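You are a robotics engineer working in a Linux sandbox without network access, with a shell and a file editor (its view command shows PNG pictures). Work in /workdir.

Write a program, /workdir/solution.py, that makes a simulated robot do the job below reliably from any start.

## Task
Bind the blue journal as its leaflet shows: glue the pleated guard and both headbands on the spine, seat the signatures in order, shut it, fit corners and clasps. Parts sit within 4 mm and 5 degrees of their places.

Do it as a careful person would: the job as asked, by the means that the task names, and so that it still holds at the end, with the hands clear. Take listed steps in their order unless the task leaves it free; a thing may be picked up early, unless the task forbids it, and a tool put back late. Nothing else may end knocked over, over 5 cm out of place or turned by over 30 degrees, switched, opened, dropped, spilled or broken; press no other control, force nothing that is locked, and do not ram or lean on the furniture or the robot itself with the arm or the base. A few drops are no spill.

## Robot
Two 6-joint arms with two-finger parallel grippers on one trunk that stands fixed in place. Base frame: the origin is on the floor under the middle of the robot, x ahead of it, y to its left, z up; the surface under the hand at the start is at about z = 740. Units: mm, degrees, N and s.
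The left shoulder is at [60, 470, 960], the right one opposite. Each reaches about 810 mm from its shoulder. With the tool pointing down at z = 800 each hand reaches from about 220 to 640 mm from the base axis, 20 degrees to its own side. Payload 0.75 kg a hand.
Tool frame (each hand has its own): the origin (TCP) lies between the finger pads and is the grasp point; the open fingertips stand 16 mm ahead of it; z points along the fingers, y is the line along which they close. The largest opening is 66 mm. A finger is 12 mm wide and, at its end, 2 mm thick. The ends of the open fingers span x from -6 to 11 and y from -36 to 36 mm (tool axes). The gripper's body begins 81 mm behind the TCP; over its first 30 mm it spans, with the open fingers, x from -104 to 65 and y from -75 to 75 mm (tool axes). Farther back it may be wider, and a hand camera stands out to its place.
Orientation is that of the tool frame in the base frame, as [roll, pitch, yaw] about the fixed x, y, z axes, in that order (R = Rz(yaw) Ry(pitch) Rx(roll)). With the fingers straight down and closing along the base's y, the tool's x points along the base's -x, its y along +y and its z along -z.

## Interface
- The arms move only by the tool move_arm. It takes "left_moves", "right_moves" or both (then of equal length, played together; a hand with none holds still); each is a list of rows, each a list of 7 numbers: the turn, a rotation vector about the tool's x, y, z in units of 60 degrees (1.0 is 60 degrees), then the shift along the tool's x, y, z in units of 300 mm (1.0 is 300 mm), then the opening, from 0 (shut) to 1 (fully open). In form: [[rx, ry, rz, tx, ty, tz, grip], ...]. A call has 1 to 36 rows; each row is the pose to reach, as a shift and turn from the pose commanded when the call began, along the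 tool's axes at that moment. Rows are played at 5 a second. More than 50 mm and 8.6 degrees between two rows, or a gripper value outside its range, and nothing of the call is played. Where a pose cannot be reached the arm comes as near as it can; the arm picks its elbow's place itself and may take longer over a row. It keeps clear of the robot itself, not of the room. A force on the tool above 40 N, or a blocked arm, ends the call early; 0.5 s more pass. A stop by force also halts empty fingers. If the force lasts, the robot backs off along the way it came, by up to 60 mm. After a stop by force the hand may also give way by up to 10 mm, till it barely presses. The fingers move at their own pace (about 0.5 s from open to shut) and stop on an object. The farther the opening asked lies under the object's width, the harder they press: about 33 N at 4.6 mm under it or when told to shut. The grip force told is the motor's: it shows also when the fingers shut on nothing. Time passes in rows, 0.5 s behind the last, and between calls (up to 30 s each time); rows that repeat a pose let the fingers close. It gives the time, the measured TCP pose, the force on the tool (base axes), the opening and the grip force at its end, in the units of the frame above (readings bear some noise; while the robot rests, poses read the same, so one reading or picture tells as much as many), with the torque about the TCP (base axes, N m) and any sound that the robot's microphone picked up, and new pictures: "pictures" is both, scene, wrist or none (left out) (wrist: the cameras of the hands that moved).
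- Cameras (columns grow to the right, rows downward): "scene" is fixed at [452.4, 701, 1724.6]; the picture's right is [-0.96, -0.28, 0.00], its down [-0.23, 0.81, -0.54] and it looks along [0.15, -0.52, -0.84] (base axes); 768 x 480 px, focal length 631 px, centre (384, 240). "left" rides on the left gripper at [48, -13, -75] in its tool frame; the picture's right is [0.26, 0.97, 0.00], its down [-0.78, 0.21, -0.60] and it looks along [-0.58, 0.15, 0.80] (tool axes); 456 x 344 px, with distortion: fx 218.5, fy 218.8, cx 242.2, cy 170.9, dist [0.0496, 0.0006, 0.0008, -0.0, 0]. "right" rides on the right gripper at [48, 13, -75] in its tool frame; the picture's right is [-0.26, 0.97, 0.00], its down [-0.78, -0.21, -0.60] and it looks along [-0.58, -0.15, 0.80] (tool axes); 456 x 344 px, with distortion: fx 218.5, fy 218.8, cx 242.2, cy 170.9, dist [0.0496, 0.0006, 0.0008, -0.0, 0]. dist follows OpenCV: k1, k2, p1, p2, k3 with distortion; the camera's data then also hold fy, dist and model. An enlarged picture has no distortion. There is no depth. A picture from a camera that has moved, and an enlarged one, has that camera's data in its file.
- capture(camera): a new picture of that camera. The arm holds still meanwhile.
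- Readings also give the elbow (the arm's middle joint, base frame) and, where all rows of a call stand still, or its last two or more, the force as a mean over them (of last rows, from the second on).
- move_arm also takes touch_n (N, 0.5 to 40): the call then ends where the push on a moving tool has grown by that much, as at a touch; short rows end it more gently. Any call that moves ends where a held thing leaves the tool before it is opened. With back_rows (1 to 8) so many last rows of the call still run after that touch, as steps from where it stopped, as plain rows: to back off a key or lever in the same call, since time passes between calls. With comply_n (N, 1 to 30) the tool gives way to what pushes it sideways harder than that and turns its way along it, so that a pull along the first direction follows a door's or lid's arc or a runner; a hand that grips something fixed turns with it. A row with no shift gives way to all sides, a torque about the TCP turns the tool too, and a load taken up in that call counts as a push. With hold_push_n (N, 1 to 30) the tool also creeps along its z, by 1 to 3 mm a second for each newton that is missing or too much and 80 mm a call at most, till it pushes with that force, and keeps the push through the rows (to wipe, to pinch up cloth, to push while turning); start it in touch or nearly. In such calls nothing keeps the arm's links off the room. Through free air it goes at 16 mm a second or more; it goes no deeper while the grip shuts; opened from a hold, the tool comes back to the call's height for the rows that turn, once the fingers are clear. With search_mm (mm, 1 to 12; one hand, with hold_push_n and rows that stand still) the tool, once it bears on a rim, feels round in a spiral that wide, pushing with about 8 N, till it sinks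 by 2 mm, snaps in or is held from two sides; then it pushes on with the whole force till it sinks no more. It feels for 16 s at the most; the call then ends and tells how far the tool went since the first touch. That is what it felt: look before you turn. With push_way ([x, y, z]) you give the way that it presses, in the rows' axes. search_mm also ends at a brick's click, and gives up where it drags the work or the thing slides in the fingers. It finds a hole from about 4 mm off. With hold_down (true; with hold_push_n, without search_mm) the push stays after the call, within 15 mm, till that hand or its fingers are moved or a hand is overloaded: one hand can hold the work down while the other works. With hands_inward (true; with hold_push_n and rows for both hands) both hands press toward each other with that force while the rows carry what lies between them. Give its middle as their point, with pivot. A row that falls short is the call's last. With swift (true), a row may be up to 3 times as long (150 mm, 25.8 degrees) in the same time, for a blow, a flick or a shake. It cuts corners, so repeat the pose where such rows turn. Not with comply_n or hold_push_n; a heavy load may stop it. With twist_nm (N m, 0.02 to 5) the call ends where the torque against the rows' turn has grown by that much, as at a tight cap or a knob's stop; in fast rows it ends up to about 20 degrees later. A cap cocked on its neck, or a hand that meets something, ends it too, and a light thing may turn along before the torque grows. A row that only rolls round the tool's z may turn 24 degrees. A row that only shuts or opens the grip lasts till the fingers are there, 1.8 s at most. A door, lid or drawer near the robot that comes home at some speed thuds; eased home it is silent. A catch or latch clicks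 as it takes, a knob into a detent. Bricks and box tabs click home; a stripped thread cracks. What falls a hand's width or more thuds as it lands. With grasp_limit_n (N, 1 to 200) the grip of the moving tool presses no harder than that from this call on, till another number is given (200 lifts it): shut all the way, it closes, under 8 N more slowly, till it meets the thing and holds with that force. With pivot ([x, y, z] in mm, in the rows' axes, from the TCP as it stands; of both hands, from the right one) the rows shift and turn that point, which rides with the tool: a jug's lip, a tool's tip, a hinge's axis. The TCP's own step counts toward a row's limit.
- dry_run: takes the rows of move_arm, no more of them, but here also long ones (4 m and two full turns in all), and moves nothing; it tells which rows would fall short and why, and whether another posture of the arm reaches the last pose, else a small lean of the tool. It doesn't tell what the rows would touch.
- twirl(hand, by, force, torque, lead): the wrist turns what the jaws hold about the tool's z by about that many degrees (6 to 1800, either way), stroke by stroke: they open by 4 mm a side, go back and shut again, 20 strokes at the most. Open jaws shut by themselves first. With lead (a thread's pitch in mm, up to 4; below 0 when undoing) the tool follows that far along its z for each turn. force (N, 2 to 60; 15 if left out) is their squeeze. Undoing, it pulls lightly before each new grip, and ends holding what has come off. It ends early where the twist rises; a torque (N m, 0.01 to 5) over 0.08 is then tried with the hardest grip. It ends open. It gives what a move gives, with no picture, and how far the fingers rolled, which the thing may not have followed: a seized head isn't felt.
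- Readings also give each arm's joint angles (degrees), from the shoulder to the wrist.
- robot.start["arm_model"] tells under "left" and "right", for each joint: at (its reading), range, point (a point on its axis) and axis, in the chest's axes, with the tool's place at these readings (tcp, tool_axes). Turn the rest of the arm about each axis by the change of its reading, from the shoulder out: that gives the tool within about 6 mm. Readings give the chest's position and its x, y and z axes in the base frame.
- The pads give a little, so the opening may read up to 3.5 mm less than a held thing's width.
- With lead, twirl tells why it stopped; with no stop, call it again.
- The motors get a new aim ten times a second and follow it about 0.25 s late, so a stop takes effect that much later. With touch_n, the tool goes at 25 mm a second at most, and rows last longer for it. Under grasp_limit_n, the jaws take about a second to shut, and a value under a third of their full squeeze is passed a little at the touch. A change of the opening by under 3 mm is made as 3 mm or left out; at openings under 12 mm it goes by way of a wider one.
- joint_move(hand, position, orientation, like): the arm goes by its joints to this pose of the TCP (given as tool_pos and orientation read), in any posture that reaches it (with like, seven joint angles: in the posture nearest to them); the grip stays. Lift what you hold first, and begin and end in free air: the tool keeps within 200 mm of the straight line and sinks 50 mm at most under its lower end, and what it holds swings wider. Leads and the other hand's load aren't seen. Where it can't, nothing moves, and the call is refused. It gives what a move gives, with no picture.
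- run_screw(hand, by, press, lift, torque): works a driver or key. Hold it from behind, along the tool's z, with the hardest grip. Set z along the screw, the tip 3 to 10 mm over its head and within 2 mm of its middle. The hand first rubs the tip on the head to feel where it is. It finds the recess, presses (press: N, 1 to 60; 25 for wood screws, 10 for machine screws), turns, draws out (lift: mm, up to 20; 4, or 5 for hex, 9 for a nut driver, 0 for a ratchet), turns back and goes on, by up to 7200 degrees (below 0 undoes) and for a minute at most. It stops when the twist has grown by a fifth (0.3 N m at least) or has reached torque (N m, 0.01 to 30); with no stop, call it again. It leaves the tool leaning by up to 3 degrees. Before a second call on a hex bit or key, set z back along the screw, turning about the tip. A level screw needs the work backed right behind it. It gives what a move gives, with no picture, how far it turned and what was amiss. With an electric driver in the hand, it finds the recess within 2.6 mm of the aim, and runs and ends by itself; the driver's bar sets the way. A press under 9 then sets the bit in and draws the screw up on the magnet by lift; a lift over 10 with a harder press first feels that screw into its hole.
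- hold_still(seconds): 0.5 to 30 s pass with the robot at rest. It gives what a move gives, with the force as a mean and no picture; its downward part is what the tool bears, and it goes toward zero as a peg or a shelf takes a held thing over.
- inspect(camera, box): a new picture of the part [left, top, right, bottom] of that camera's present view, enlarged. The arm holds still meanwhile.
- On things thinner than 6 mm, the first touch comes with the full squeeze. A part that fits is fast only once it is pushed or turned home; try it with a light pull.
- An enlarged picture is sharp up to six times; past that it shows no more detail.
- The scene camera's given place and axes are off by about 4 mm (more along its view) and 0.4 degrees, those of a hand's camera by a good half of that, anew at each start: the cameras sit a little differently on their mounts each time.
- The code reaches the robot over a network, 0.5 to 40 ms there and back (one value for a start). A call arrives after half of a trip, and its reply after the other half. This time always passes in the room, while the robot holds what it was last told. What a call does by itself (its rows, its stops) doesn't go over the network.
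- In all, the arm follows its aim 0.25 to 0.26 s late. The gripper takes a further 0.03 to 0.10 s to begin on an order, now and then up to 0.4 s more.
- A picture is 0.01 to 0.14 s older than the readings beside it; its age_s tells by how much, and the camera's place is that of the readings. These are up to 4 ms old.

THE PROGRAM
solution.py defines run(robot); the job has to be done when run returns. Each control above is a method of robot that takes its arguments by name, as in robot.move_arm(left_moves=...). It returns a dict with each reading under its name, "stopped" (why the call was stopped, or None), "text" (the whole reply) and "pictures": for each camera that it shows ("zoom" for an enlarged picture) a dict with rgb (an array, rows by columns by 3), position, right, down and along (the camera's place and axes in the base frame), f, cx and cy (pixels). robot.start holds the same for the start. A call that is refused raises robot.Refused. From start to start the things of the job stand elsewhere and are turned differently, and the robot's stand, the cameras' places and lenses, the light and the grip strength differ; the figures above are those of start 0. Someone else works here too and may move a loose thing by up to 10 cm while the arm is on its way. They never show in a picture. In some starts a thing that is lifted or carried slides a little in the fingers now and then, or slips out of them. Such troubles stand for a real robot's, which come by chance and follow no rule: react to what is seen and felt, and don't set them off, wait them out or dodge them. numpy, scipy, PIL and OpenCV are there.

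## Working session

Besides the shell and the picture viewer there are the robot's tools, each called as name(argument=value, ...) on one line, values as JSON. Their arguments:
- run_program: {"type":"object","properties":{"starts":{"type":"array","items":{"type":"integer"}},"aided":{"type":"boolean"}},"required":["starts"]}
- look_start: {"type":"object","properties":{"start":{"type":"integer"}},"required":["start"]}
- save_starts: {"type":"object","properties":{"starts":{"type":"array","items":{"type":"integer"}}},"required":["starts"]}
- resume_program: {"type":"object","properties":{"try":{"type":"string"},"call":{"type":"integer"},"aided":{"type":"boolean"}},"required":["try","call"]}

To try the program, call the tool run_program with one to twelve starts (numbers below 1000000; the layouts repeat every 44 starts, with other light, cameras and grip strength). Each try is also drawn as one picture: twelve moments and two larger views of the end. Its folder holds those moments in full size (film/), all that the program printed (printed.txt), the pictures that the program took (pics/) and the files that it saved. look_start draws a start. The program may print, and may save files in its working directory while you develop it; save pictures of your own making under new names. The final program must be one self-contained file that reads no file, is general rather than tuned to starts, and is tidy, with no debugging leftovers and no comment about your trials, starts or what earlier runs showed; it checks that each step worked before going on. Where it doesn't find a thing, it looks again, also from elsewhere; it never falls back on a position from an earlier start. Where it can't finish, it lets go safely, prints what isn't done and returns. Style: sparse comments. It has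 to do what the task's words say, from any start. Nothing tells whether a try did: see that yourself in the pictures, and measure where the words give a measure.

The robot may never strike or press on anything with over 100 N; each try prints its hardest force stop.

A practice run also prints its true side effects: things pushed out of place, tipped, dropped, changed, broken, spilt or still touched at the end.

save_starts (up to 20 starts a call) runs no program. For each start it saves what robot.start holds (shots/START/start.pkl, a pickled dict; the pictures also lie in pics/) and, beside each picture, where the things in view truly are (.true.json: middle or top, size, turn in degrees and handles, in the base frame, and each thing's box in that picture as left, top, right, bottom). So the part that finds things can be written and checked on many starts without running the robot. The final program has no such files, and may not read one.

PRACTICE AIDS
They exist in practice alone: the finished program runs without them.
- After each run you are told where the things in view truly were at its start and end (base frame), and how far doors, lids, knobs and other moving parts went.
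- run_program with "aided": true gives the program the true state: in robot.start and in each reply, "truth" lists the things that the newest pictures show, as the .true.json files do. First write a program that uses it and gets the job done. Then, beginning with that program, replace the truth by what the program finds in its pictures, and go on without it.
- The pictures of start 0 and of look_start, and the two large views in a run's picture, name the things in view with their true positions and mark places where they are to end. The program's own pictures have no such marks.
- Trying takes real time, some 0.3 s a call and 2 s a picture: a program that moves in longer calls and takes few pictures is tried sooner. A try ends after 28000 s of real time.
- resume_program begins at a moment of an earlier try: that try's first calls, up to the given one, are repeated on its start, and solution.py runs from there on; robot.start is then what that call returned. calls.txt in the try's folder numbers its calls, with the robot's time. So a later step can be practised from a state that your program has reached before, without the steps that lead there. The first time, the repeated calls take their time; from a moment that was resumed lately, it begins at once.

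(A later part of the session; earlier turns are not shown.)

```bash
cd /workdir; cat src/h_grasp.py dbg.py
```

```text
# ---------------------------------------------------------------- taking and setting down

Hold = namedtuple('Hold', 'point axis width cost')
Grip = namedtuple('Grip', 'pose width opening')
Plan = namedtuple('Plan', 'cost grip goal awkwardness')
HOLDS = {
    GUARD: [Hold((x, 0, 9), Y, 37.4, abs(x) / 15) for x in (0, -20, 20, -40, 40)],
    BAND: [Hold((x, 0, z), Y, 36, abs(x) / 2 + (z - 10) / 3) for x in (0, -2, 2, -4, 4) for z in (10, 13, 15)],
    CLASP: [Hold((0, 0, -6), Y, 57.8, 0)],
    CORNER: [Hold((-8, 0, -5), Y, 7.2, 0)],
    BOTTLE: [Hold((0, 0, 70), rot(a * Z) @ Y, 34, 0) for a in range(0, 180, 15)],
    **{SIGNATURES[colour]: [Hold((tab + x, 0, 100), Y, 4.8, abs(x) / 4) for x in (0, -3, 3)] for colour, tab in TAB.items()}}
# For moving a part out of an awkward place.
SPARE_HOLDS = {
    GUARD: HOLDS[GUARD] + [Hold((x, 0, 13), Y, 37.4, 1 + abs(x) / 15) for x in (0, -30, 30, -55, 55)],
    BAND: [Hold((x, 0, z), Y, 36, abs(x) / 4) for x, z in ((0, 10), (0, 13), (-4.5, 10), (4.5, 10))]
    + [Hold((0, y, 11), X, 8, abs(y) / 8) for y in (0, -9, 9)] + [Hold((x, 0, 8), Z, 16, 1) for x in (-4.5, 4.5)],
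    CLASP: HOLDS[CLASP] + [Hold((0, y, -1), X, 15.8, 1 + abs(y) / 15) for y in (0, -15, 15)]}


def pinching(point, R):
    return pose(np.asarray(point, float) - R @ PINCH, R)


def slant(T):
    return np.degrees(np.arccos(np.clip(-T[2, 2], -1, 1)))


class Handler(Finder):
    def plan(self, hand, part, goals, holds=None, lift=25):
        """The best Plan to take the part and bring it to one of the goals (given by its index); its cost is inf if there is none."""
        options = []
        for hold in holds or HOLDS[part.shape]:
            across = unit(np.cross(hold.axis, Z if abs(hold.axis[2]) < 0.5 else X))
            for z in (rot(turn * hold.axis) @ across for turn in range(0, 360, 5)):
                for y in (hold.axis, -hold.axis) if (part.R @ z)[2] < -0.45 else ():
                    G = pinching(hold.point, np.c_[np.cross(y, z), y, z])
                    first = min(hand.ease(above(part.T @ G, up)) for up in (0, lift))
                    for k, goal in enumerate(goals) if first > 2 else ():
                        ease = min(first, *(hand.ease(above(goal @ G, up)) for up in (0, lift))) if slant(goal @ G) < 63 else 0
                        if ease > 2:
                            pick = (slant(part.T @ G) / 25) ** 2
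                            cost = pick + (slant(goal @ G) / 25) ** 2 + 80 / ease + hold.cost
                            options.append((cost, pick + 80 / first, G, hold.width, k))
        best = Plan(np.inf, None, None, np.inf)
        for cost, pick, G, width, k in sorted(options, key=lambda option: option[0])[:700]:
            if cost < best.cost:
                cost += self.squeeze(hand, goals[k] @ G, (width - 1, width + 4), [part], 0, 2 * (best.cost - cost)) / 2
            for spare in (10, 6, 4, 2.5) if cost < best.cost else ():
                opening, tight = min(width + 2 * spare, 66), 2 / spare - 0.2
                tight += self.squeeze(hand, part.T @ G, [opening], [], 0.7, best.cost - cost - tight)
                if cost + tight < best.cost:
                    best = Plan(cost + tight, Grip(G, width, opening), k, pick + tight)
        self.note('plan', None, what=part.name, n=len(options), **(dict(cost=best.cost, awk=best.awkwardness, slants=[slant(T @ best.grip.pose) for T in (part.T, goals[best.goal])], at=apply(best.grip.pose, PINCH), open=best.grip.opening) if best.grip else {}))
        return best

    def squeeze(self, hand, T, gaps, but, least, most):
        """The cost of how tight it is for the gripper at T and over it; inf under the least room or over the most cost."""
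        cost = 0
        for up, gap in product((0, 10, 25, 50), gaps):
            room = self.room(hand, above(T, up), gap, but, 4) if cost < most else 0
            if room <= least:
                return np.inf
            cost = max(cost, 3 / room - 0.75)
        return cost

    def entry(self, hand, T, gap):
        """How far over T the gripper is free to move about."""
        return next((up for up in range(4, 120, 2) if all(
            self.room(hand, pose(d + up * Z) @ T, gap, most=2) > 1.5 for d in 3 * np.array([X, -X, Y, -Y]))), 120)

    def hover(self, hand, T, height):
        return next((above(T, up) for up in range(int(height), 0, -5) if hand.ease(above(T, up)) > 3), T)

    def see(self, hands, part, also=(), spots=None):
        """Looks, and makes sure that the part is there."""
        fit = self.look(hands, [part, *also], spots)
        if fit.share(part) < 0.3 and fit.length(part)[1] > 60:
            if part.parent is self.board:
                self.lose(part)
            raise Trouble(f'the {part.name} is not where it was')
        return fit

    def take(self, hand, part, grip, force=200, lift=35):
        hand.jaws(grip.opening)
        up = max(self.entry(hand, part.T @ grip.pose, grip.opening), 8)
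        self.travel(hand, self.hover(hand, part.T @ grip.pose, up + 40))
        self.see([hand], part)
        self.travel(hand, self.hover(hand, part.T @ grip.pose, up + 12))
        hand.settle(above(part.T @ grip.pose, up), tries=1)
        self.see([hand], part)
        if hand.ease(part.T @ grip.pose) < 0 or self.room(hand, part.T @ grip.pose, most=1) < -0.7:
            raise Trouble(f'the {part.name} has to be taken in another way')
        miss = hand.settle(above(part.T @ grip.pose, up), tolerance=0.9)
        hand.step(part.T @ grip.pose)
        hand.jaws(0, grasp_limit_n=force)
        self.note('take', None, hand, miss=miss, end=gap_between(part.T @ grip.pose, hand.tool.T), up=up, gap=hand.gap)
        if abs(hand.gap + 0.8 - grip.width) > 2.2:
            part.cov = part.cov + 100 * part.play
            raise Trouble(f'the fingers missed the {part.name}')
        self.clasped(hand, part, grip)
        hand.line(self.hover(hand, hand.meant, lift), 7)

    def clasped(self, hand, part, grip):
        """The shut fingers have centred the part and squared it to their faces."""
        part.origin = part.local if part.parent is self.board else part.origin
        part.attach(hand.tool)
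        hand.held, hand.hold, hand.held_gap = part, grip, hand.gap
        off = gap_between(part.local @ grip.pose @ pose(PINCH), pose(PINCH)) * [1, 0, 1, 0, 1, 0]
        part.local = nudge(pose(PINCH), off) @ inv(grip.pose @ pose(PINCH))
        reach = carry(part.local[:3, 3] - PINCH)
        part.cov = reach @ spread((0.8, 0.25, 0.8), (0.3, 2, 0.4)) @ reach.T
        part.play = reach @ spread((0.3, 0.05, 0.3), (0.05, 0.6, 0.05)) @ reach.T

    def watch(self, hand, target, T):
        """Sets the other hand where it sees the target while this one works at T; gives the hands that see it."""
        helper = hand.mate
        busy = [solid for up in (0, 60) for solid in hand.solids(above(T, up), 66)]
        view = self.viewpoint(helper, target, 230, 25, -70 * helper.side, busy)
        if view is None:
            return [hand]
        if np.abs(gap_between(view, helper.meant)).max() > 35 or clearance(helper.solids(helper.meant, 66), busy, APART) < APART:
            if helper.gap < 60:
                helper.jaws(66)
            self.travel(helper, view)
        return [hand, helper]

    def bring(self, hand, goal, up, also=(), run=-12 * Z):
        """Brings what the hand holds to that height over its goal, a function that gives the pose it is to have."""
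        part = hand.held
        target = lambda: goal() @ inv(part.local)
        spots = lambda: [np.vstack([part.corners, apply(goal(), part.shape.corners)])]
        eyes = self.watch(hand, apply(above(goal(), up), part.shape.middle), target())
        self.travel(hand, self.hover(hand, pose(-2 * run * [1, 1, 0]) @ target(), up + 30))
        self.see(eyes, part, [self.spine, *also], spots())
        self.travel(hand, pose(-run) @ above(target(), up))
        hand.settle(above(target(), up), run, tries=1)
        self.see(eyes, part, [self.spine, *also], spots())
        miss = hand.settle(above(target(), up), run)
        self.note('bring', None, hand, miss=miss)
        return eyes

    def lower(self, hand, T):
        """Goes down to T till what the hand holds touches; gives how far above T that was."""
        for _ in range(2):
            hand.line(above(T, -3), 3, touch_n=4)
            if hand.tool.p[2] - T[2, 3] < 2:
                break
        self.note('lower', None, hand, miss=gap_between(hand.tool.T, T))
        return hand.tool.p[2] - T[2, 3]

    def release(self, hand, parent, up=40):
        part, hand.held = hand.held, None
        part.attach(parent)
        part.cov, part.play = spread(1, 1), spread(0.2, 0.3)
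        gaps = [hand.hold.width + more for more in (12, 8, 6)]
        hand.jaws(next((gap for gap in gaps if self.room(hand, hand.tool.T, gap, [part], 1) > 0.5), gaps[-1]))
        hand.line(self.hover(hand, hand.meant, up), 8)

    def set_down(self, hand, local, up=10):
        """Puts what the hand holds at that pose on the binding board."""
        part = hand.held
        target = lambda: self.board.T @ local @ inv(part.local)
        self.travel(hand, self.hover(hand, target(), up + 25))
        self.see([hand], part)
        hand.settle(above(target(), up), tolerance=0.9)
        hand.line(above(target(), 4), 6)
        self.lower(hand, target())
        self.release(hand, self.board, up + 35)
        part.local, part.cov, part.play = local, 3 * FLAT, 0.1 * FLAT

    def free_places(self, hand, part, face):
        """For each turn of the part, the roomiest place on the binding board that is in good reach."""
        others = apply(inv(self.board.T), np.vstack([apply(b.T, b.shape.probes) for b in self.things([part, self.table])]))
        tree = cKDTree(others[others[:, 2] > DECK + 1, :2])
        spots = np.array(list(product(range(-130, 101, 10), range(-370, 170, 10), [0])))
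        far = np.linalg.norm((apply(self.board.T, spots) - shoulder(hand.side))[:, :2], axis=1)
        for R in (rot(yaw * Z) @ face for yaw in range(0, 360, 30)):
            foot = spots[:, None] + (part.shape.probes[::len(part.shape.probes) // 40] - part.shape.middle) @ R.T
            room = np.minimum(tree.query(foot[..., :2])[0].min(1), 70) * on_deck(foot, 6).all(1)
            best = np.argmax(room - np.maximum(far - 500, 0) / 4 - 1000 * (room < 10))
            if room[best] >= 10:
                yield self.resting(part.shape, spots[best], R)

    def rearrange(self, part, limit=np.inf):
        """Moves a loose part to a free place on the binding board, upright if it can; False if it can't be taken."""
        faces = [UPRIGHT] + [rot(way * 90 * Y) for way in (1, -1) if abs(part.R[2, 2]) < 0.5]
        for hand, face in product((self.right, self.left), faces):
            places = list(self.free_places(hand, part, face))
            plan = self.plan(hand, part, [self.board.T @ place for place in places], SPARE_HOLDS[part.shape])
            if plan.cost < limit:
                self.take(hand, part, plan.grip)
                self.set_down(hand, places[plan.goal])
                self.see([hand], part)
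                return True
        return False

    def drag(self, goal):
        """Slides the binding board to that pose, one hand on a corner stand and one on the rack."""
        grips = {self.right: Grip(pinching((-95, STANDS[1], 5), lean(0)), 4, 20),
                 self.left: Grip(pinching((-42, RACK[-1], -8), rot(-2 * X) @ lean(0)), 18, 24)}
        for hand, grip in grips.items():
            hand.jaws(grip.opening)
            self.travel(hand, above(self.board.T @ grip.pose, 100))
            self.look([hand])
            T = self.board.T @ grip.pose
            hand.settle(above(T, 90), tolerance=1.5, tries=2)
            hand.line(above(T, 22), 10)
            self.look([hand], spots=[T[:3, 3] + box(25, 25, 25)])
            hand.settle(above(T, 12), -8 * Z, 1.0, 3)
            hand.step(T)
            hand.jaws(0, grasp_limit_n=200)
            if abs(hand.gap - grip.width) > 2.5:
                raise Trouble('there is no hold on the binding board')
        self.unsettle()
        marks = apply(inv(self.board.T), [hand.tool.p for hand in grips])
        for _ in range(3):
            now, meant = self.board.T, [hand.meant for hand in grips]
            far = np.linalg.norm(apply(goal, marks) - apply(now, marks), axis=1).max()
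            if far < 2.5:
                break
            steps = [between(now, goal, t) @ inv(now) for t in np.linspace(0, 1, int(far / 6) + 2)[1:]]
            try:
                play({hand: hand.orders([hand.joints_for(D @ T) for D in steps]) for hand, T in zip(grips, meant)})
            finally:
                ends = np.array([hand.tool.p for hand in grips])
                a, b = np.diff(ends, axis=0)[0], np.diff(marks, axis=0)[0]
                R = rot(np.degrees(np.arctan2(a[1], a[0]) - np.arctan2(b[1], b[0])) * Z)
                self.board.T = pose([*(ends.mean(0) - R @ marks.mean(0))[:2], LEVEL], R)
        self.note('drag', None, miss=gap_between(self.board.T, goal), p=self.board.p)
        for hand in grips:
            hand.relax()
        for hand, grip in grips.items():
            hand.jaws(grip.opening)
            hand.shift(100 * Z, 10)
        self.doubt_hands()

    def unsettle(self):
        """The binding board moves: what doesn't lie wholly on it will have to be found anew."""
        for part in self.things():
            if part.shape in LOOSE and part.parent is self.board and not self.settled(part):
                self.lose(part)


import pickle, time, io, traceback, os
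np.set_printoptions(precision=2,suppress=True,linewidth=190)
LOG=[];TAG=[''];_f=open('log.txt','w');_print=print
def print(*a):
    _print(*a,file=_f,flush=True)
    if str(a[0]).startswith(('Not done','The journal')): _print(*a)
def jpg(rgb,q=93): return cv2.imencode('.jpg',rgb,[1,q])[1]
def overlay(v,edges):
    im=cv2.resize(v.rgb,None,fx=1.5,fy=1.5,interpolation=cv2.INTER_CUBIC) if v.size[0]<600 else v.rgb.copy();S=im.shape[1]/v.size[0]
    for e in edges:
        if e.view is v:
            for (a,b),w in zip(v.project(e.points())[0],e.match(1.0)[1]): cv2.circle(im,(int(((a+.5)*S-.5)*16),int(((b+.5)*S-.5)*16)),16,(0,255,0) if w>.5 else (255,0,255),-1,cv2.LINE_AA,4)
    return im
def keep(name,v,b,edges=None,**k):
    LOG.append(dict(name=f'{len(LOG)}:{TAG[0]}:{name}',pic=dict(jpg=jpg(v.rgb),f=v.f,cx=v.centre[0]+.5,cy=v.centre[1]+.5),cam=v.camera.T.copy(),shown=jpg(overlay(v,edges),80) if edges else None,world=[(x.name,x.T.copy()) for x in b.everything()],**k))
def dump(): pickle.dump(LOG,open('log.pkl','wb'))
def f6(d): return '['+' '.join(f'{a:.1f}' for a in d)+']'
def fmt(x): return x if isinstance(x,str) else f6(x) if np.ndim(x) else f'{x:.2f}'
def brief(b,p):
    T=inv(b.board.T)@p.T
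    return f"{p.name} {f6(apply(T,p.shape.middle))} y{np.degrees(np.arctan2(T[1,1],T[0,1]))%180:.0f} T{np.degrees(np.arccos(min(T[2,2],1))):.0f}"
def _note(self,kind,v,hand=None,**k):
    if kind=='locate':
        if k['share']<.62 or np.abs(k['d'][:3]).max()>5: print('  loc',len(LOG),hand.name,round(k['share'],2),f6(k['d']))
        if k['share']<=.5: keep('lost',v,self)
    elif kind=='look':
        keep(kind,v,self,k['fit'].edges)
        if k['last']: print(f'  look{len(LOG)-1}',round(k['fit'].share(),2),*[f"| {f.name} {k['fit'].share(f):.2f} {f6(gap_between(f.local,k['was'][f]))}" if isinstance(f,Body) else '| tool '+f6(gap_between(f.T,T)) for f,(T,c) in k['priors'].items()])
    elif kind in('lead','second'):
        es=outline([v],[k['part']],self.everything());[e.measure(4) for e in es];keep(kind,v,self,es,spot=k['spot']);print(' ',kind,len(LOG)-1,f"{k['score']:.2f}",f6(k['spot'][:2]),brief(self,k['part']))
    else:
        print(' ',kind,*[f'{a}={fmt(x)}' for a,x in k.items()])
        if v is not None: keep(kind,v,self)
Bench.note=_note
def alltruth(robot):
    out=[]
    for c in('scene','left','right'):
        for t in robot.capture(camera=c).get('truth',[]):
            if not any(t['name']==u['name'] and np.abs(np.subtract(t['centre'],u['centre'])).max()<2 for u in out): out.append(t)
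    return out
class Proxy:
    def __init__(s,robot,n=0): s.r=robot;s.n=n;s.start=robot.start;s.Refused=robot.Refused
    def __getattr__(s,k):
        f=getattr(s.r,k)
        def g(**a):
            try: out=f(**a)
            except s.Refused as e: print('  >> REFUSED',k,str(e)[:200]);raise
            s.n+=1
            extra=[x for x in out['text'].split('\n') if x and not x.startswith(('left','right','chest','clock','picture','zoom'))] if k in('move_arm','joint_move','hold_still') else []
            if extra or out.get('stopped'): print('  >>',s.n,k,out.get('stopped') or '',' / '.join(extra)[:200])
            return out
        return g
def _shapes():
    d={k:v for k,v in globals().items() if isinstance(v,Shape)};d.update({'s'+k:v for k,v in SIGNATURES.items()});d.update(f0=FINGERS[0],f1=FINGERS[1]);return d
def save(b,name,**extra):
    names={id(v):k for k,v in _shapes().items()};names[id(b.robot)]='robot';f=io.BytesIO()
    class P(pickle.Pickler):
        def persistent_id(s,o):
            if isinstance(o,type) and o.__name__ in globals() and globals()[o.__name__] is o and o.__module__==Frame.__module__: return 'class:'+o.__name__
            return names.get(id(o))
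    st={k:v for k,v in b.robot.start.items() if k!='truth'};st['pictures']={c:{**p,'rgb':np.zeros(p['rgb'].shape[:2]+(0,))} for c,p in st['pictures'].items()}
    for h in b.hands: h.reply={k:v for k,v in h.reply.items() if k not in('pictures','truth')}
    P(f).dump((b.__dict__,st,b.robot.n,extra));open(f'ck_{name}.pkl','wb').write(f.getvalue())
def load(robot,path):
    p=Proxy(robot);d=_shapes();d['robot']=p
    class U(pickle.Unpickler):
        def persistent_load(s,k): return globals()[k[6:]] if k.startswith('class:') else d[k]
    b=object.__new__(Job);b.__dict__,p.start,p.n,extra=U(open('/workdir/runs/'+path,'rb')).load();b.left.read(robot.start) if 'left_tool_pos' in robot.start else 0;return b
_steps=Job.steps;FIRST=[0];LAST=[99]
def _logged(b):
    def wrap(k,name,step):
        def go():
            TAG[0]=str(k);save(b,f'{k}_{b.robot.n}');print(f"== {k} {name} call {b.robot.n} clock {b.left.reply['clock']:.0f} cpu {time.process_time():.0f}")
            try: step()
            except Trouble as e: print('  at',' < '.join(f'{x.name}:{x.lineno}' for x in traceback.extract_tb(e.__traceback__)[:0:-1][:6]));keep('trouble',b.scene_view(),b);raise
            if k==1: print('  parts',*[brief(b,p)+';' for p in b.parts if p.shape in LOOSE])
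        return go
    return [(n,wrap(k,n,s)) for k,(n,s) in enumerate(_steps(b))][FIRST[0]:LAST[0]+1]
Job.steps=_logged
def verdict(b):
    """true end state relative to the case"""
    T=alltruth(b.robot);pickle.dump(T,open('truth.pkl','wb'))
    for t in T: print('  T',t['name'],t['centre'],t.get('yaw'),t.get('tilt'),t.get('now',''))
def finish(b):
    try:
        b.work();print(f"== end clock {b.left.reply['clock']:.0f} cpu {time.process_time():.0f}")
        keep('end',b.scene_view(apply(b.spine.T,box(90,40,(0,120)))),b)
        if AIDED[0]: verdict(b)
    except Exception: print(traceback.format_exc());raise
    finally: dump()
AIDED=[0]
def run(robot):
    AIDED[0]='truth' in robot.start
    finish(Job(Proxy(robot)))
```

```bash
cd /workdir; cat src/i_job.py
```

```text
# ---------------------------------------------------------------- the job

BEADS = [((-65, 8), (65, 8)), ((-65, -8), (65, -8)), ((80.5, -12), (80.5, 12)), ((-80.5, -12), (-80.5, 12))]
HALF_TURN = pose(R=rot(180 * Z))
WORKING_REACH = 560


def amiss(part, goals):
    """How far a part is from the nearest of its goals, in mm and degrees."""
    return min(((np.linalg.norm(part.middle - apply(T, part.shape.middle)), np.linalg.norm(gap_between(part.T, T)[3:]))
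                for T in goals), key=sum)


class Job(Handler):
    def __init__(self, robot):
        super().__init__(robot)
        small = spread((0.7, 0.7, 0.3), 0.7)
        for y, (x, yaw) in product(STANDS, ((-140, 180), (-50, 0))):
            self.add('corner', CORNER, pose([x, y, 14], rot(yaw * Z)), small, spread(0.15, 0.3))
        self.bottle = self.add('glue bottle', BOTTLE, pose([*HOLDER, DECK + 12.3]), spread((0.7, 0.7, 0.3), (1, 1, 0.01)))
        self.signatures = [self.add(f'{colour} signature', SIGNATURES[colour], pose([-10, y, DECK]),
                                    spread((2, 0.6, 0.05), (3, 0.05, 0.4)), spread((0.4, 0.1, 0.02), (0.4, 0.01, 0.1)))
                           for colour, y in zip(ORDER, RACK)]
        self.home, self.upset, self.glued = None, False, set()
        self.fitted, self.flaws = {}, []

    def steps(self):
        steps = [('finding the binding board', self.begin), ('tidying the parts', partial(self.attempt, self.tidy, 3)),
                 ('laying out guard and headbands', self.lay_out), ('gluing', self.glue), ('the pleated guard', self.fit_guard)]
        steps += [('a headband', partial(self.fit_band, way)) for way in (1, -1)]
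        steps += [(f'the {colour} signature', partial(self.seat, k)) for k, colour in enumerate(ORDER)]
        steps += [(f'shutting the {cover.name}', partial(self.shut, hand, cover)) for hand, cover in zip(self.hands, self.covers)]
        steps += [('a clasp', partial(self.fit_clasp, x)) for x in (32, -32)]
        return steps + [('a corner', partial(self.fit_corner, cover, way)) for cover in self.covers for way in (1, -1)]

    # -- getting ready

    def begin(self):
        for hand in self.hands:
            hand.find_mount()
        self.find_board(240, (-8, -4, 0, 4, 8))
        self.park()
        if not (self.find_board(8, (0,)) or self.find_board(300, range(-32, 33, 4))):
            raise Trouble('the binding board is not to be found')
        self.table.T = self.board.T
        self.read_rack(self.signatures)

    def tidy(self):
        """Parts that lie beside the binding board or over its edge go onto it before it is moved."""
        self.put_away()
        self.survey()
        for part in self.things():
            if part.shape in LOOSE and not self.settled(part):
                self.rearrange(part, 16)

    def station(self, hand):
        """Slides the binding board to where the hand reaches the spine well."""
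        if np.linalg.norm((self.board.p - shoulder(hand.side))[:2]) < WORKING_REACH + 22:
            return
        self.put_away()
        self.home = self.board.T if self.home is None else self.home
        x = max(self.table.p[0] - 115, 365)
        y = shoulder(1)[1] - np.sqrt(WORKING_REACH ** 2 - min(x - shoulder(1)[0], 480) ** 2)
        self.drag(pose([x, hand.side * y * (y > 20), LEVEL]))

    def spare(self, shape):
        """The parts of that kind that are not fitted yet; one that sits badly comes before the others."""
        parts = [part for part in self.of(shape) if part not in self.fitted.values()]
        return [part for part in parts if part.parent is self.spine] or parts

    def ready(self, shape, goals, count=1):
        """Plans, best first, to bring that many spare parts to one of the goals; awkward parts are laid down afresh."""
        for limit in (6, 9, np.inf, np.inf):
            self.need({shape} & set(LOOSE))
            plans = sorted(((self.plan(self.right, part, goals), part) for part in self.spare(shape)),
                           key=lambda option: option[0].cost)[:count]
            awkward = [part for plan, part in plans if plan.awkwardness >= limit]
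            if plans and not awkward:
                return plans
            if shape in LOOSE:
                any(self.rearrange(part) for part in awkward)
        raise Trouble('there is no way to take the part')

    def band_goals(self, way, out=0):
        x = way * (81.5 + out) + 0.7 * sum(guard.local[0, 3] for guard in self.of(GUARD) if guard.parent is self.spine)
        return [self.spine.T @ pose(x * X) @ turn for turn in (np.eye(4), HALF_TURN)]

    def guard_goals(self):
        return [self.spine.T, self.spine.T @ HALF_TURN]

    def lay_out(self):
        """Makes sure that guard and headbands can go straight on once the glue is laid."""
        self.station(self.right)
        self.put_away()
        self.need(LOOSE)
        self.ready(GUARD, self.guard_goals())
        dummy = Body('guard', GUARD, parent=self.spine)
        self.obstacles.append(dummy)
        try:
            self.ready(BAND, self.band_goals(1, 0.5))
            self.ready(BAND, self.band_goals(-1, 0.5), 2)
        finally:
            self.obstacles.remove(dummy)

    # -- the steps

    def put_away(self, but=None):
        """Puts back what the hands hold, unless it is of that kind."""
        for hand in self.hands:
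            if hand.held and hand.held.shape is not but:
                self.set_down(hand, hand.held.origin, 40 if hand.held is self.bottle else 24)

    def fetch(self, shape, goals):
        """Gets a part of that kind into the right hand; gives the index of the goal that suits the grip."""
        hand = self.right
        self.station(hand)
        self.put_away(but=shape)
        if hand.held:
            k = int(np.argmax([hand.ease(goal @ inv(hand.held.local)) for goal in goals()]))
            T = goals()[k] @ inv(hand.held.local)
            if hand.ease(T) > 2 and self.room(hand, T, but=[hand.held], most=1) > -1:
                return k
            self.put_away()
        plan, part = self.ready(shape, goals())[0]
        self.take(hand, part, plan.grip, *((15, 50) if shape is BOTTLE else ()))
        return plan.goal

    def glue(self):
        hand = self.right
        turns = [rot(yaw * Z) for yaw in range(0, 360, 15)]
        if len(self.glued) < len(BEADS):
            R = turns[self.fetch(BOTTLE, lambda: [self.spine.T @ pose([80, 0, 2], R) for R in turns])]
            eyes = self.bring(hand, lambda: self.spine.T @ pose([-60, 8, 0], R), 8)
            for height in (1.6, 0.7):
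                for bead in BEADS:
                    if bead not in self.glued:
                        self.lay_bead(hand, R, *(np.r_[end, height] for end in bead))
                self.travel(hand, self.hover(hand, self.spine.T @ pose([0, -70, 0], R) @ inv(self.bottle.local), 45))
                view = self.see(eyes[::-1], self.bottle, [self.spine], [self.spine.corners, self.bottle.corners]).views[1]
                self.glued.update(bead for bead in BEADS if self.shows_glue(view, bead))
                if len(self.glued) == len(BEADS):
                    break
            else:
                self.flaws.append('the glue does not show everywhere')
            self.glued.update(BEADS)
        self.put_away()

    def lay_bead(self, hand, R, A, B):
        at = lambda p: self.spine.T @ pose(p, R) @ inv(self.bottle.local)
        self.travel(hand, at(A + 20 * Z))
        hand.settle(at(A + 6 * Z), 5 * unit(B - A) - 5 * Z, 0.8, 2)
        hand.step(at(A))
        for p in np.linspace(A, B, int(np.linalg.norm(B - A) / 20) + 2)[1:]:
            hand.line(at(p), 3)
            hand.adapt(0.4)
        hand.shift(15 * Z)

    def shows_glue(self, view, bead):
        """Whether the picture ripples all along the bead, as it doesn't on bare paper."""
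        def ripple(y):
            A, B = (np.r_[end, 1] + y * Y for end in bead)
            lines = np.linspace(A, B, int(2 * np.linalg.norm(B - A))) + np.outer([-1.5, 0, 1.5], np.cross(Z, unit(B - A)))[:, None]
            light = np.log(view.sample(view.project(apply(self.spine.T, lines))[0]).sum(-1) + 14)
            return np.abs(light - cv2.blur(light, (15, 1))).mean(0)

        pieces = [piece.mean() for piece in np.array_split(ripple(0), max(len(ripple(0)) // 48, 1))]
        self.note('glue', None, pieces=1000 * np.array(pieces), bare=1000 * np.median(ripple(-45)))
        return np.median(pieces) > 2.5 * np.median(ripple(-45)) + 0.001

    def fit(self, place, shape, goals, up, also=(), glued=False):
        """Fits a part of that kind at one of the goals, which are one and the same place turned about."""
        hand = self.right
        if place not in self.fitted:
            k = self.fetch(shape, goals)
            part = hand.held
            self.bring(hand, lambda: goals()[k], up, also)
            T = goals()[k] @ inv(part.local)
            hand.step(above(T, max(up - 9, 0) if up > 22 else 2))
            if self.lower(hand, T) > 4 and not glued:
                hand.line(above(T, up), 6)
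                raise Trouble(f'the {part.name} did not go on')
            self.fitted[place] = part
            self.release(hand, self.spine)
        part = self.fitted[place]
        eyes = self.watch(hand, apply(goals()[0], shape.middle), hand.meant)
        fit = self.look(eyes, [part, self.spine, *also], [part.corners])
        mm, degrees = amiss(part, goals())
        self.note('fitted', None, what=part.name, share=fit.share(part), mm=mm, degrees=degrees)
        if mm > 3.5 or degrees > 4.5 or fit.share(part) < 0.3:
            if glued:
                self.flaws.append(f'the {part.name} is not quite in its place')
            else:
                del self.fitted[place]
                if fit.share(part) < 0.3:
                    self.lose(part)
                raise Trouble(f'the {part.name} does not sit right')

    def fit_guard(self):
        self.fit('guard', GUARD, self.guard_goals, 6, glued=True)
        guard = self.fitted['guard']
        if abs(heading(guard.local)) > 90:
            guard.local = guard.local @ HALF_TURN
        guard.play = spread(0.03, 0.03)

    def fit_band(self, way):
        hand = self.right

        def goals():
            """As far in as the fingers clear the guard."""
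            for out in (0, 0.5, 1, 1.5, 2) if hand.held else ():
                T = max((T @ inv(hand.held.local) for T in self.band_goals(way, out)), key=hand.ease)
                if out == 2 or self.room(hand, T, but=[hand.held], most=1) > 0.3:
                    return self.band_goals(way, out)
            return self.band_goals(way, 0.5)

        self.fit(('band', way), BAND, goals, 21, self.of(GUARD), glued=True)

    def fit_clasp(self, x):
        def goals():
            middle = np.mean([apply(cover.T, [0, 112.3, -2]) for cover in self.covers], 0)
            return [pose(middle, self.spine.R) @ pose(x * X) @ turn for turn in (np.eye(4), HALF_TURN)]

        self.fit(('clasp', x), CLASP, goals, 24, self.covers)

    def fit_corner(self, cover, way):
        turn = rot(-90 * X) @ rot(90 * (1 - way) * Z)
        self.fit((cover, way), CORNER, lambda: [cover.T @ pose([85 * way, 112, -2], turn)], 28, self.covers)

    def seat(self, k):
        """One end goes into the pleat first and slides up to the guard's end wall; then the other end fits, too."""
        hand, signature, guard = self.left, self.signatures[k], self.fitted['guard']
        way = 1 if self.spine.local[0, 3] < 0 else -1
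        slot = lambda x, z, tilt: guard.T @ pose([way * (73 + x), PITCH * (2 - k), z], rot(way * tilt * Y)) @ pose(-way * 73 * X)
        self.station(hand)
        if signature not in self.fitted:
            if hand.held is not signature:
                plan = self.plan(hand, signature, [slot(0, 6, 2)], lift=45)
                if plan.grip is None:
                    raise Trouble(f'there is no way to take the {signature.name}')
                self.take(hand, signature, plan.grip)
            self.bring(hand, lambda: slot(-3.5, 9.5, 3.5), 14, [guard], np.array([0, 5.0, -6]))
            for waypoint in ((-3.5, 9.5, 3.5), (1, 9.5, 3.5), (1, 8, 0), (0.5, 5, 0)):
                hand.step(slot(*waypoint) @ inv(signature.local))
            self.note('seat', None, miss=gap_between(signature.T, slot(0, 4.3, 0)))
            self.fitted[signature] = signature
            self.release(hand, guard)
            signature.cov = spread(1, (3, 1, 1))
        eyes = self.watch(hand, signature.middle, hand.meant)
        fit = self.look(eyes, [signature, self.spine], [signature.corners])
        signature.cov = spread(1.2, (2, 0.5, 0.5))
        mm, degrees = amiss(signature, [slot(0, 4.3, 0)])
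        self.note('seated', None, share=fit.share(signature), mm=mm, degrees=degrees, d=gap_between(signature.T, slot(0, 4.3, 0)))
        if mm > 4 or degrees > 5 or fit.share(signature) < 0.3:
            del self.fitted[signature]
            raise Trouble(f'the {signature.name} does not sit right')

    def hinge(self, cover):
        return pose(R=rot(180 * self.covers.index(cover) * Z)) @ pose(23 * Y)

    def angle(self, cover):
        return rotvec((inv(self.hinge(cover)) @ cover.local)[:3, :3])[0]

    def shut(self, hand, cover):
        """The lower finger of the open hand goes under the board's edge as a ramp and lifts it round."""
        def at(angle, manner, back=0, under=0):
            x, yaw, slope, roll = manner
            R = rot(yaw * hand.side * Z) @ rot(slope * X) @ np.c_[-X, -Z, -Y] @ rot(roll * Z)
            tip = np.array([PINCH[0], -33 * np.sign(R[2, 1]), 16])
            p = rot(angle * X) @ [x * hand.side, 112 if angle < slope else 94, -4] + 18 * R[:, 2] * (angle < slope)
            return self.spine.T @ self.hinge(cover) @ pose(p - R @ tip - back * R[:, 2] - under * Z, R)

        def cost(manner):
            ease = min(hand.ease(at(angle, manner)) for angle in (0, 30, 60, 90))
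            room = min(self.room(hand, at(first, manner, back, 3), 66) for back in (0, 15, 30))
            return 80 / max(ease, 0.01) + 3 / max(room, 0.01) + abs(manner[0]) / 30 + manner[1] / 20

        self.station(hand)
        first = min(max(self.angle(cover), 0), 80)
        manner = min(product((0, -20, -50, 20), (0, 15), (35, 40, 45), (0, 180)), key=cost)
        self.note('shut', None, manner=manner, cost=cost(manner))
        if self.apart(hand, at(90, manner)) < APART:
            self.travel(hand.mate, self.parking(hand.mate))
        hand.jaws(66)
        self.travel(hand, above(at(first, manner, 35, 3), 30))
        if self.measure_angle(hand, cover) < first - 5 or first + 5 < self.angle(cover) < 80:
            raise Trouble(f'the {cover.name} has swung')
        hand.settle(at(first, manner, 30, 3), tries=2)
        hand.line(at(first, manner, 0, 3), 5)
        out = self.spine.R[:, 1] * hand.side
        for angles in np.array_split(np.linspace(first, 90, int((90 - first) / 2.5) + 2), 3):
            hand.follow([hand.joints_for(at(angle, manner)) for angle in angles])
        hand.step(at(90, manner))
        hand.shift(-2.5 * out, 1)
        hand.shift(25 * out, 4)
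        hand.shift(30 * Z)
        cover.local = self.hinge(cover) @ pose(R=rot(91 * X))
        if self.measure_angle(hand, cover) < 88:
            raise Trouble(f'the {cover.name} is not upright')

    def measure_angle(self, hand, cover):
        fit = self.look([hand], [cover, self.spine], [cover.corners])
        options = [(fit.share(cover), cover.local)]
        for angle in range(0, 96, 4) if fit.share(cover) < 0.45 else ():
            cover.local = self.hinge(cover) @ pose(R=rot(angle * X))
            prior = cover.T, 9 * turned(cover.play, self.spine.R)
            options.append((refine(fit.views, [cover], self.everything(), {cover: prior}).share() - 0.1, cover.local))
        cover.local = max(options, key=lambda option: option[0])[1]
        self.note('cover', None, share=fit.share(cover), angle=self.angle(cover))
        return self.angle(cover)

    # -- when things go wrong, and at the end

    def withdraw(self, hand):
        """Up and away from the bench, wherever things may now be."""
        if hand.dropped:
            part, hand.held = hand.held, None
            part.attach(self.board)
            part.local, part.cov, part.play = part.origin, spread(2, 3), spread(0.3, 0.4)
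            self.lose(part)
        if not hand.held and hand.grip == 0:
            hand.relax()
            hand.jaws(hand.gap + 7)
        hand.step(hand.tool.T)
        if self.bottom(hand, hand.tool.T) < self.top() + 20:
            hand.line(self.hover(hand, hand.meant, 45), 8)
            hand.line(self.raised(hand, hand.meant, self.top() + 25), 18)

    def recover(self):
        for hand in self.hands:
            self.withdraw(hand)
        self.park()
        before = self.board.T
        if not (self.find_board(130, range(-21, 22, 3)) or self.find_board(300, range(-32, 33, 4))):
            raise Trouble('the binding board is not to be found')
        if np.abs(gap_between(self.board.T, before)).max() > 5:
            self.unsettle()
        self.upset = False

    def attempt(self, step, tries=5):
        for _ in range(tries):
            try:
                if self.upset:
                    self.recover()
                step()
                return True
            except (Trouble, self.robot.Refused, np.linalg.LinAlgError) as trouble:
                print(f'Trouble: {trouble}')
                self.upset = True
        return False

    def slide_back(self):
        self.put_away()
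        if self.home is not None and np.abs(gap_between(self.home, self.board.T)).max() > 15:
            self.drag(self.home)

    def work(self):
        steps, undone = self.steps(), []
        for k, (_, step) in enumerate(steps):
            if not self.attempt(step):
                undone = [name for name, _ in steps[k:]]
                break
        if not self.attempt(self.slide_back, 3):
            undone.append('putting things back')
        self.attempt(self.park, 2)
        undone += self.flaws
        print('Not done: ' + '; '.join(undone) if undone else 'The journal is bound.')


def run(robot):
    Job(robot).work()
```

```bash
cd /workdir; cat lg; ./lg 13 'glue' ; ./lg 3 '== 1[2-9]|cover|fitted|front board|lower|shut' 220 | tail -60; ./lg 3 '  T ' 150 | tail -30
```

```text
#!/bin/bash
# lg START [grep-regex]: the newest log of that start
d=$(ls -d /workdir/runs/*_start$1 | tail -1); grep -E "${2:-.}" $d/log.txt | cut -c1-${3:-220}
  plan what=glue bottle n=3824.00 cost=2.94 awk=1.81 slants=[20.0 20.0] at=[0.0 0.0 70.0] open=54.00
  look27 0.68 | tool [0.6 0.2 0.5 0.1 -0.2 0.2] | glue bottle 0.65 [0.3 -0.6 -0.1 -1.0 -0.5 -0.0]
  look29 0.71 | tool [0.1 -0.0 -0.4 0.0 -0.0 0.1] | glue bottle 0.70 [0.0 -0.1 0.1 0.0 -0.1 -0.0]
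  look33 0.8 | tool [1.5 0.1 1.2 -0.0 -0.0 -0.1] | tool [-2.7 1.8 0.2 -0.3 0.4 -0.4] | glue bottle 0.70 [0.3 0.5 -0.3 -0.6 0.8 0.4] | case 0.86 [-0.1 -0.2 0.0 0.0 -0.0 0.0]
  look37 0.8 | tool [-0.3 -0.2 -0.5 -0.0 -0.1 -0.0] | tool [0.2 0.2 0.2 0.0 0.0 -0.0] | glue bottle 0.72 [0.1 0.0 0.0 -0.0 0.1 0.1] | case 0.85 [0.1 -0.0 0.0 0.0 -0.0 -0.0]
  look43 0.81 | tool [-0.0 -0.4 -0.2 -0.0 -0.0 -0.1] | tool [-0.1 -0.7 0.8 0.1 0.2 -0.2] | glue bottle 0.65 [-0.2 -0.2 -0.0 0.1 -0.2 0.0] | case 0.87 [0.3 -0.6 0.0 -0.0 -0.0 -0.1]
  glue pieces=[40.7 43.6 37.3 34.8 30.4] bare=1.52
  glue pieces=[38.2 39.4 38.4 34.8 30.6] bare=1.51
  glue pieces=[10.3] bare=4.99
  glue pieces=[17.8] bare=3.45
  look49 0.81 | tool [0.0 -0.0 -0.1 -0.0 0.0 -0.0] | tool [0.3 -0.9 0.5 -0.1 -0.0 -0.1] | glue bottle 0.65 [0.0 -0.0 -0.0 0.1 -0.0 0.1] | case 0.87 [0.1 -0.1 0.0 -0.0 -0.0 -0.0]
  glue pieces=[41.5 43.3 40.0 33.1 30.8] bare=1.51
  glue pieces=[38.6 39.6 38.6 38.6 30.1] bare=1.58
  glue pieces=[10.4] bare=5.89
  glue pieces=[18.7] bare=3.28
  look51 0.68 | tool [0.3 0.7 -0.3 0.0 -0.0 0.1] | glue bottle 0.68 [-0.1 0.0 0.2 0.1 -0.2 0.1]
Not done: the glue does not show everywhere
  T nozzle glue bottle [518.0, -221.0, 813.0] -90.0 0 
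  lower miss=[-0.1 -0.3 1.1 0.1 0.1 -0.2]
  lower miss=[0.1 -0.1 -1.5 -0.3 -0.2 0.1]
  fitted what=pleated guard share=0.69 mm=1.26 degrees=2.97
  lower miss=[-0.2 -0.7 0.7 -0.2 0.1 -0.0]
  fitted what=headband share=0.66 mm=2.49 degrees=2.05
  lower miss=[0.6 -0.3 0.2 -0.1 0.1 -0.1]
  fitted what=headband share=0.70 mm=1.15 degrees=1.55
== 12 shutting the front board call 619 clock 730 cpu 75
  shut manner=[0.0 0.0 40.0 0.0] cost=2.48
  look177 0.81 | tool [-0.1 0.1 -0.5 0.1 0.1 -0.1] | front board 0.84 [-0.0 -0.0 0.0 -0.1 0.0 0.0] | case 0.81 [-0.1 -0.2 0.0 0.0 -0.0 0.1]
  cover share=0.84 angle=-0.15
  look179 0.85 | tool [0.0 0.1 0.7 0.0 -0.0 -0.1] | front board 0.84 [-0.0 0.0 -0.0 -0.0 0.0 -0.0] | case 0.85 [-0.2 0.3 -0.0 0.0 0.0 -0.0]
  cover share=0.84 angle=90.98
== 13 shutting the back board call 639 clock 764 cpu 77
  shut manner=[0.0 0.0 35.0 180.0] cost=2.45
  cover share=0.77 angle=-0.21
  cover share=0.86 angle=91.39
== 14 a clasp call 690 clock 842 cpu 80
  look197 0.77 | tool [-0.8 1.1 0.5 -0.1 -0.3 -0.1] | tool [-0.2 1.7 0.7 -0.0 0.0 -0.1] | clasp 0.77 [-0.4 -0.1 0.4 0.4 1.1 0.5] | case 0.77 [0.4 0.1 -0.0 0.0 0.0 -0.2] | front board 0.78 [-0.0 0.0 0.0 -1.0 -0.0 -0.0] | 
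  look201 0.76 | tool [-0.1 -0.0 -0.4 0.1 -0.1 -0.1] | tool [-0.4 -0.0 -0.2 0.0 0.0 0.0] | clasp 0.80 [0.0 0.1 0.0 0.4 -0.4 0.3] | case 0.75 [-0.1 -1.7 0.0 0.0 0.0 0.0] | front board 0.70 [-0.0 0.0 0.0 -1.0 0.0 -0.0] | b
  lower miss=[0.6 0.3 -0.4 0.2 -0.4 -0.2]
  look205 0.75 | tool [-0.5 0.3 0.6 -0.1 -0.2 -0.0] | tool [0.0 -0.8 -0.1 -0.1 0.0 -0.1] | clasp 0.79 [-0.0 0.7 0.5 -0.5 -0.2 0.1] | case 0.75 [0.1 -0.1 -0.0 0.0 -0.0 -0.0] | front board 0.72 [-0.0 0.0 0.0 -0.9 -0.0 -0.0
  fitted what=clasp share=0.79 mm=0.74 degrees=0.71
== 15 a clasp call 738 clock 900 cpu 85
  look213 0.78 | tool [-0.4 0.5 0.2 0.0 -0.2 -0.0] | tool [0.8 -0.2 0.3 0.0 0.1 -0.1] | clasp 0.77 [-0.5 -0.1 0.3 -0.4 2.3 0.0] | case 0.79 [0.5 -0.1 -0.0 0.0 -0.0 -0.0] | front board 0.78 [-0.0 0.0 0.0 -0.0 -0.0 -0.0] |
  look217 0.76 | tool [0.2 -0.2 -0.8 -0.1 -0.0 -0.1] | tool [0.1 0.2 -0.1 -0.0 0.0 0.0] | clasp 0.75 [-0.1 -0.0 0.1 -0.0 -0.0 -0.0] | case 0.76 [-0.1 1.4 0.0 0.0 -0.0 -0.1] | front board 0.76 [-0.0 0.0 -0.0 0.9 -0.0 -0.0
  lower miss=[0.9 0.6 -0.1 -0.0 -0.1 -0.4]
  look221 0.76 | tool [-0.4 0.6 0.7 -0.1 0.0 0.0] | tool [-0.1 -0.2 -0.8 -0.2 -0.1 -0.2] | clasp 0.83 [0.0 -0.2 0.3 -0.2 -0.9 0.1] | case 0.76 [-0.4 0.3 -0.0 0.0 0.0 0.0] | front board 0.76 [-0.0 0.0 0.0 -0.3 0.0 0.0] | 
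  fitted what=clasp share=0.83 mm=1.12 degrees=1.04
== 16 a corner call 793 clock 972 cpu 89
  look229 0.78 | tool [0.2 0.5 0.6 -0.0 -0.1 -0.1] | tool [-0.5 1.7 0.7 -0.1 -0.1 0.0] | corner 0.78 [0.1 -0.3 0.2 -0.4 -0.0 -0.3] | case 0.78 [-0.0 -0.6 -0.0 0.0 0.0 0.1] | front board 0.75 [-0.0 0.0 -0.0 -0.4 -0.0 0.0]
  look233 0.76 | tool [-0.9 0.1 -0.8 -0.1 -0.2 0.0] | tool [0.1 0.3 0.2 0.0 0.0 -0.0] | corner 0.77 [-0.1 0.0 0.1 -0.1 0.7 0.0] | case 0.75 [0.1 -0.2 -0.0 0.0 0.0 -0.0] | front board 0.73 [-0.0 0.0 -0.0 -0.1 0.0 0.0] | b
  lower miss=[1.1 -0.7 -1.6 0.0 -0.2 -0.0]
  look237 0.7 | tool [0.2 0.4 0.8 -0.5 -0.1 -0.1] | tool [-0.4 -0.2 -0.2 -0.0 0.0 0.0] | corner 0.76 [0.3 -0.3 1.5 -0.0 -0.3 0.3] | case 0.70 [0.0 0.4 0.0 0.0 0.0 0.1] | front board 0.71 [0.0 0.0 -0.0 0.2 0.0 -0.0] | bac
  fitted what=corner share=0.76 mm=1.64 degrees=0.67
== 17 a corner call 841 clock 1034 cpu 95
  look245 0.75 | tool [-1.4 0.5 0.4 -0.1 -0.4 0.0] | tool [-0.6 -0.7 -0.3 0.0 0.0 -0.0] | corner 0.77 [0.0 -0.4 0.1 -0.6 0.9 0.3] | case 0.75 [-0.4 1.0 0.0 0.0 0.0 -0.1] | front board 0.78 [-0.0 -0.0 0.0 0.5 -0.0 0.0] | 
  look249 0.72 | tool [-0.4 -0.0 -0.6 -0.2 -0.2 0.1] | tool [-0.4 0.1 -0.1 -0.0 -0.1 0.0] | corner 0.77 [0.1 0.0 0.0 -0.3 -0.6 -0.1] | case 0.70 [-0.2 0.3 0.0 0.0 0.0 -0.0] | front board 0.76 [-0.0 0.0 0.0 -0.0 -0.0 -0.0
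  lower miss=[-0.1 1.1 -0.9 0.1 -0.3 -0.0]
  look253 0.73 | tool [-0.5 -0.7 0.6 0.3 -0.1 -0.1] | tool [-1.1 -1.3 -0.4 0.2 -0.1 0.1] | corner 0.72 [-0.3 0.2 0.8 -1.3 2.1 0.2] | case 0.72 [0.0 -0.3 -0.0 -0.0 0.0 0.0] | front board 0.77 [-0.0 -0.0 0.0 -0.5 -0.0 0.0]
  fitted what=corner share=0.72 mm=0.81 degrees=1.95
== 18 a corner call 885 clock 1093 cpu 100
  look261 0.78 | tool [-0.8 -0.5 0.5 0.1 -0.1 0.0] | tool [-0.4 -0.4 0.1 -0.0 -0.2 -0.0] | corner 0.78 [0.1 -0.2 0.5 -0.2 0.2 0.3] | case 0.78 [0.4 0.2 -0.0 0.0 0.0 -0.2] | front board 0.77 [-0.0 0.0 -0.0 0.0 -0.0 -0.0] 
  look265 0.78 | tool [0.2 -0.1 -0.3 -0.0 -0.1 -0.1] | tool [-0.2 0.2 -0.0 0.0 -0.0 0.0] | corner 0.77 [0.2 -0.0 -0.0 -0.1 -0.1 -0.0] | case 0.78 [0.0 -0.2 0.0 0.0 0.0 -0.1] | front board 0.74 [-0.0 -0.0 -0.0 0.0 -0.0 0.
  lower miss=[0.2 0.2 -0.6 -0.1 -0.1 -0.3]
  look269 0.75 | tool [-0.4 -0.7 0.2 0.1 -0.0 -0.1] | tool [-0.8 -0.3 -0.3 0.0 -0.1 0.0] | corner 0.76 [-0.7 -0.5 -0.3 -0.0 1.8 0.2] | case 0.75 [0.0 0.2 -0.0 0.0 0.0 0.2] | front board 0.78 [0.0 0.0 -0.0 0.0 -0.0 -0.0] 
  fitted what=corner share=0.76 mm=1.48 degrees=1.76
== 19 a corner call 931 clock 1154 cpu 104
  look277 0.77 | tool [-0.2 -0.4 -0.2 -0.1 -0.1 -0.1] | tool [-0.3 0.4 0.8 0.0 -0.0 -0.1] | corner 0.76 [0.4 -0.2 -0.2 -0.2 0.4 -0.3] | case 0.78 [0.1 0.1 -0.0 -0.0 0.0 0.1] | front board 0.79 [0.0 -0.0 -0.0 -0.2 0.0 0.0
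  look281 0.77 | tool [-0.1 -0.1 -0.1 0.0 -0.2 -0.0] | tool [-0.1 -0.2 0.0 0.0 -0.1 -0.0] | corner 0.79 [0.0 0.0 -0.1 -0.1 0.1 -0.0] | case 0.77 [-0.2 -0.1 0.0 -0.0 0.0 0.1] | front board 0.82 [0.0 -0.0 -0.0 -0.1 0.0 0.0
  lower miss=[0.8 -0.6 0.3 0.1 -0.1 -0.4]
  look285 0.68 | tool [-1.2 0.0 0.4 0.0 -0.5 -0.0] | tool [-0.5 0.7 -0.0 -0.0 -0.0 -0.3] | corner 0.73 [0.7 0.5 -1.2 -0.4 -0.5 0.3] | case 0.67 [-1.3 -0.2 -0.0 0.0 0.0 -0.1] | front board 0.77 [0.0 -0.0 0.0 -0.0 -0.0 -0.
  fitted what=corner share=0.73 mm=1.91 degrees=0.63
  T case front board [552.0, 44.0, 830.0] None None 88.2
  T pleated guard [554.0, 17.0, 783.0] -89.0 0 
  T striped headband [633.0, 18.0, 782.0] 91.0 0 
  T striped headband [472.0, 15.0, 782.0] 91.0 0 
  T red tabbed signature [553.0, 31.0, 829.0] -89.0 0 
  T yellow tabbed signature [553.0, 24.0, 829.0] -89.0 0 
  T green tabbed signature [553.0, 17.0, 829.0] -89.0 0 
  T blue tabbed signature [553.0, 10.0, 829.0] -89.0 0 
  T purple tabbed signature [553.0, 3.0, 829.0] -89.0 0 
  T brass corner [477.0, 44.0, 874.0] 91.0 2 
  T brass corner [627.0, 46.0, 874.0] -89.0 2 
  T brass corner [478.0, -5.0, 874.0] 91.0 2 
  T brass corner [627.0, -3.0, 874.0] -89.0 2 
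  T brass clasp [521.0, 21.0, 879.0] 91.0 0 
  T brass clasp [585.0, 22.0, 879.0] 91.0 0 
  T case front board [552.0, 44.0, 830.0] None None 88.2
```

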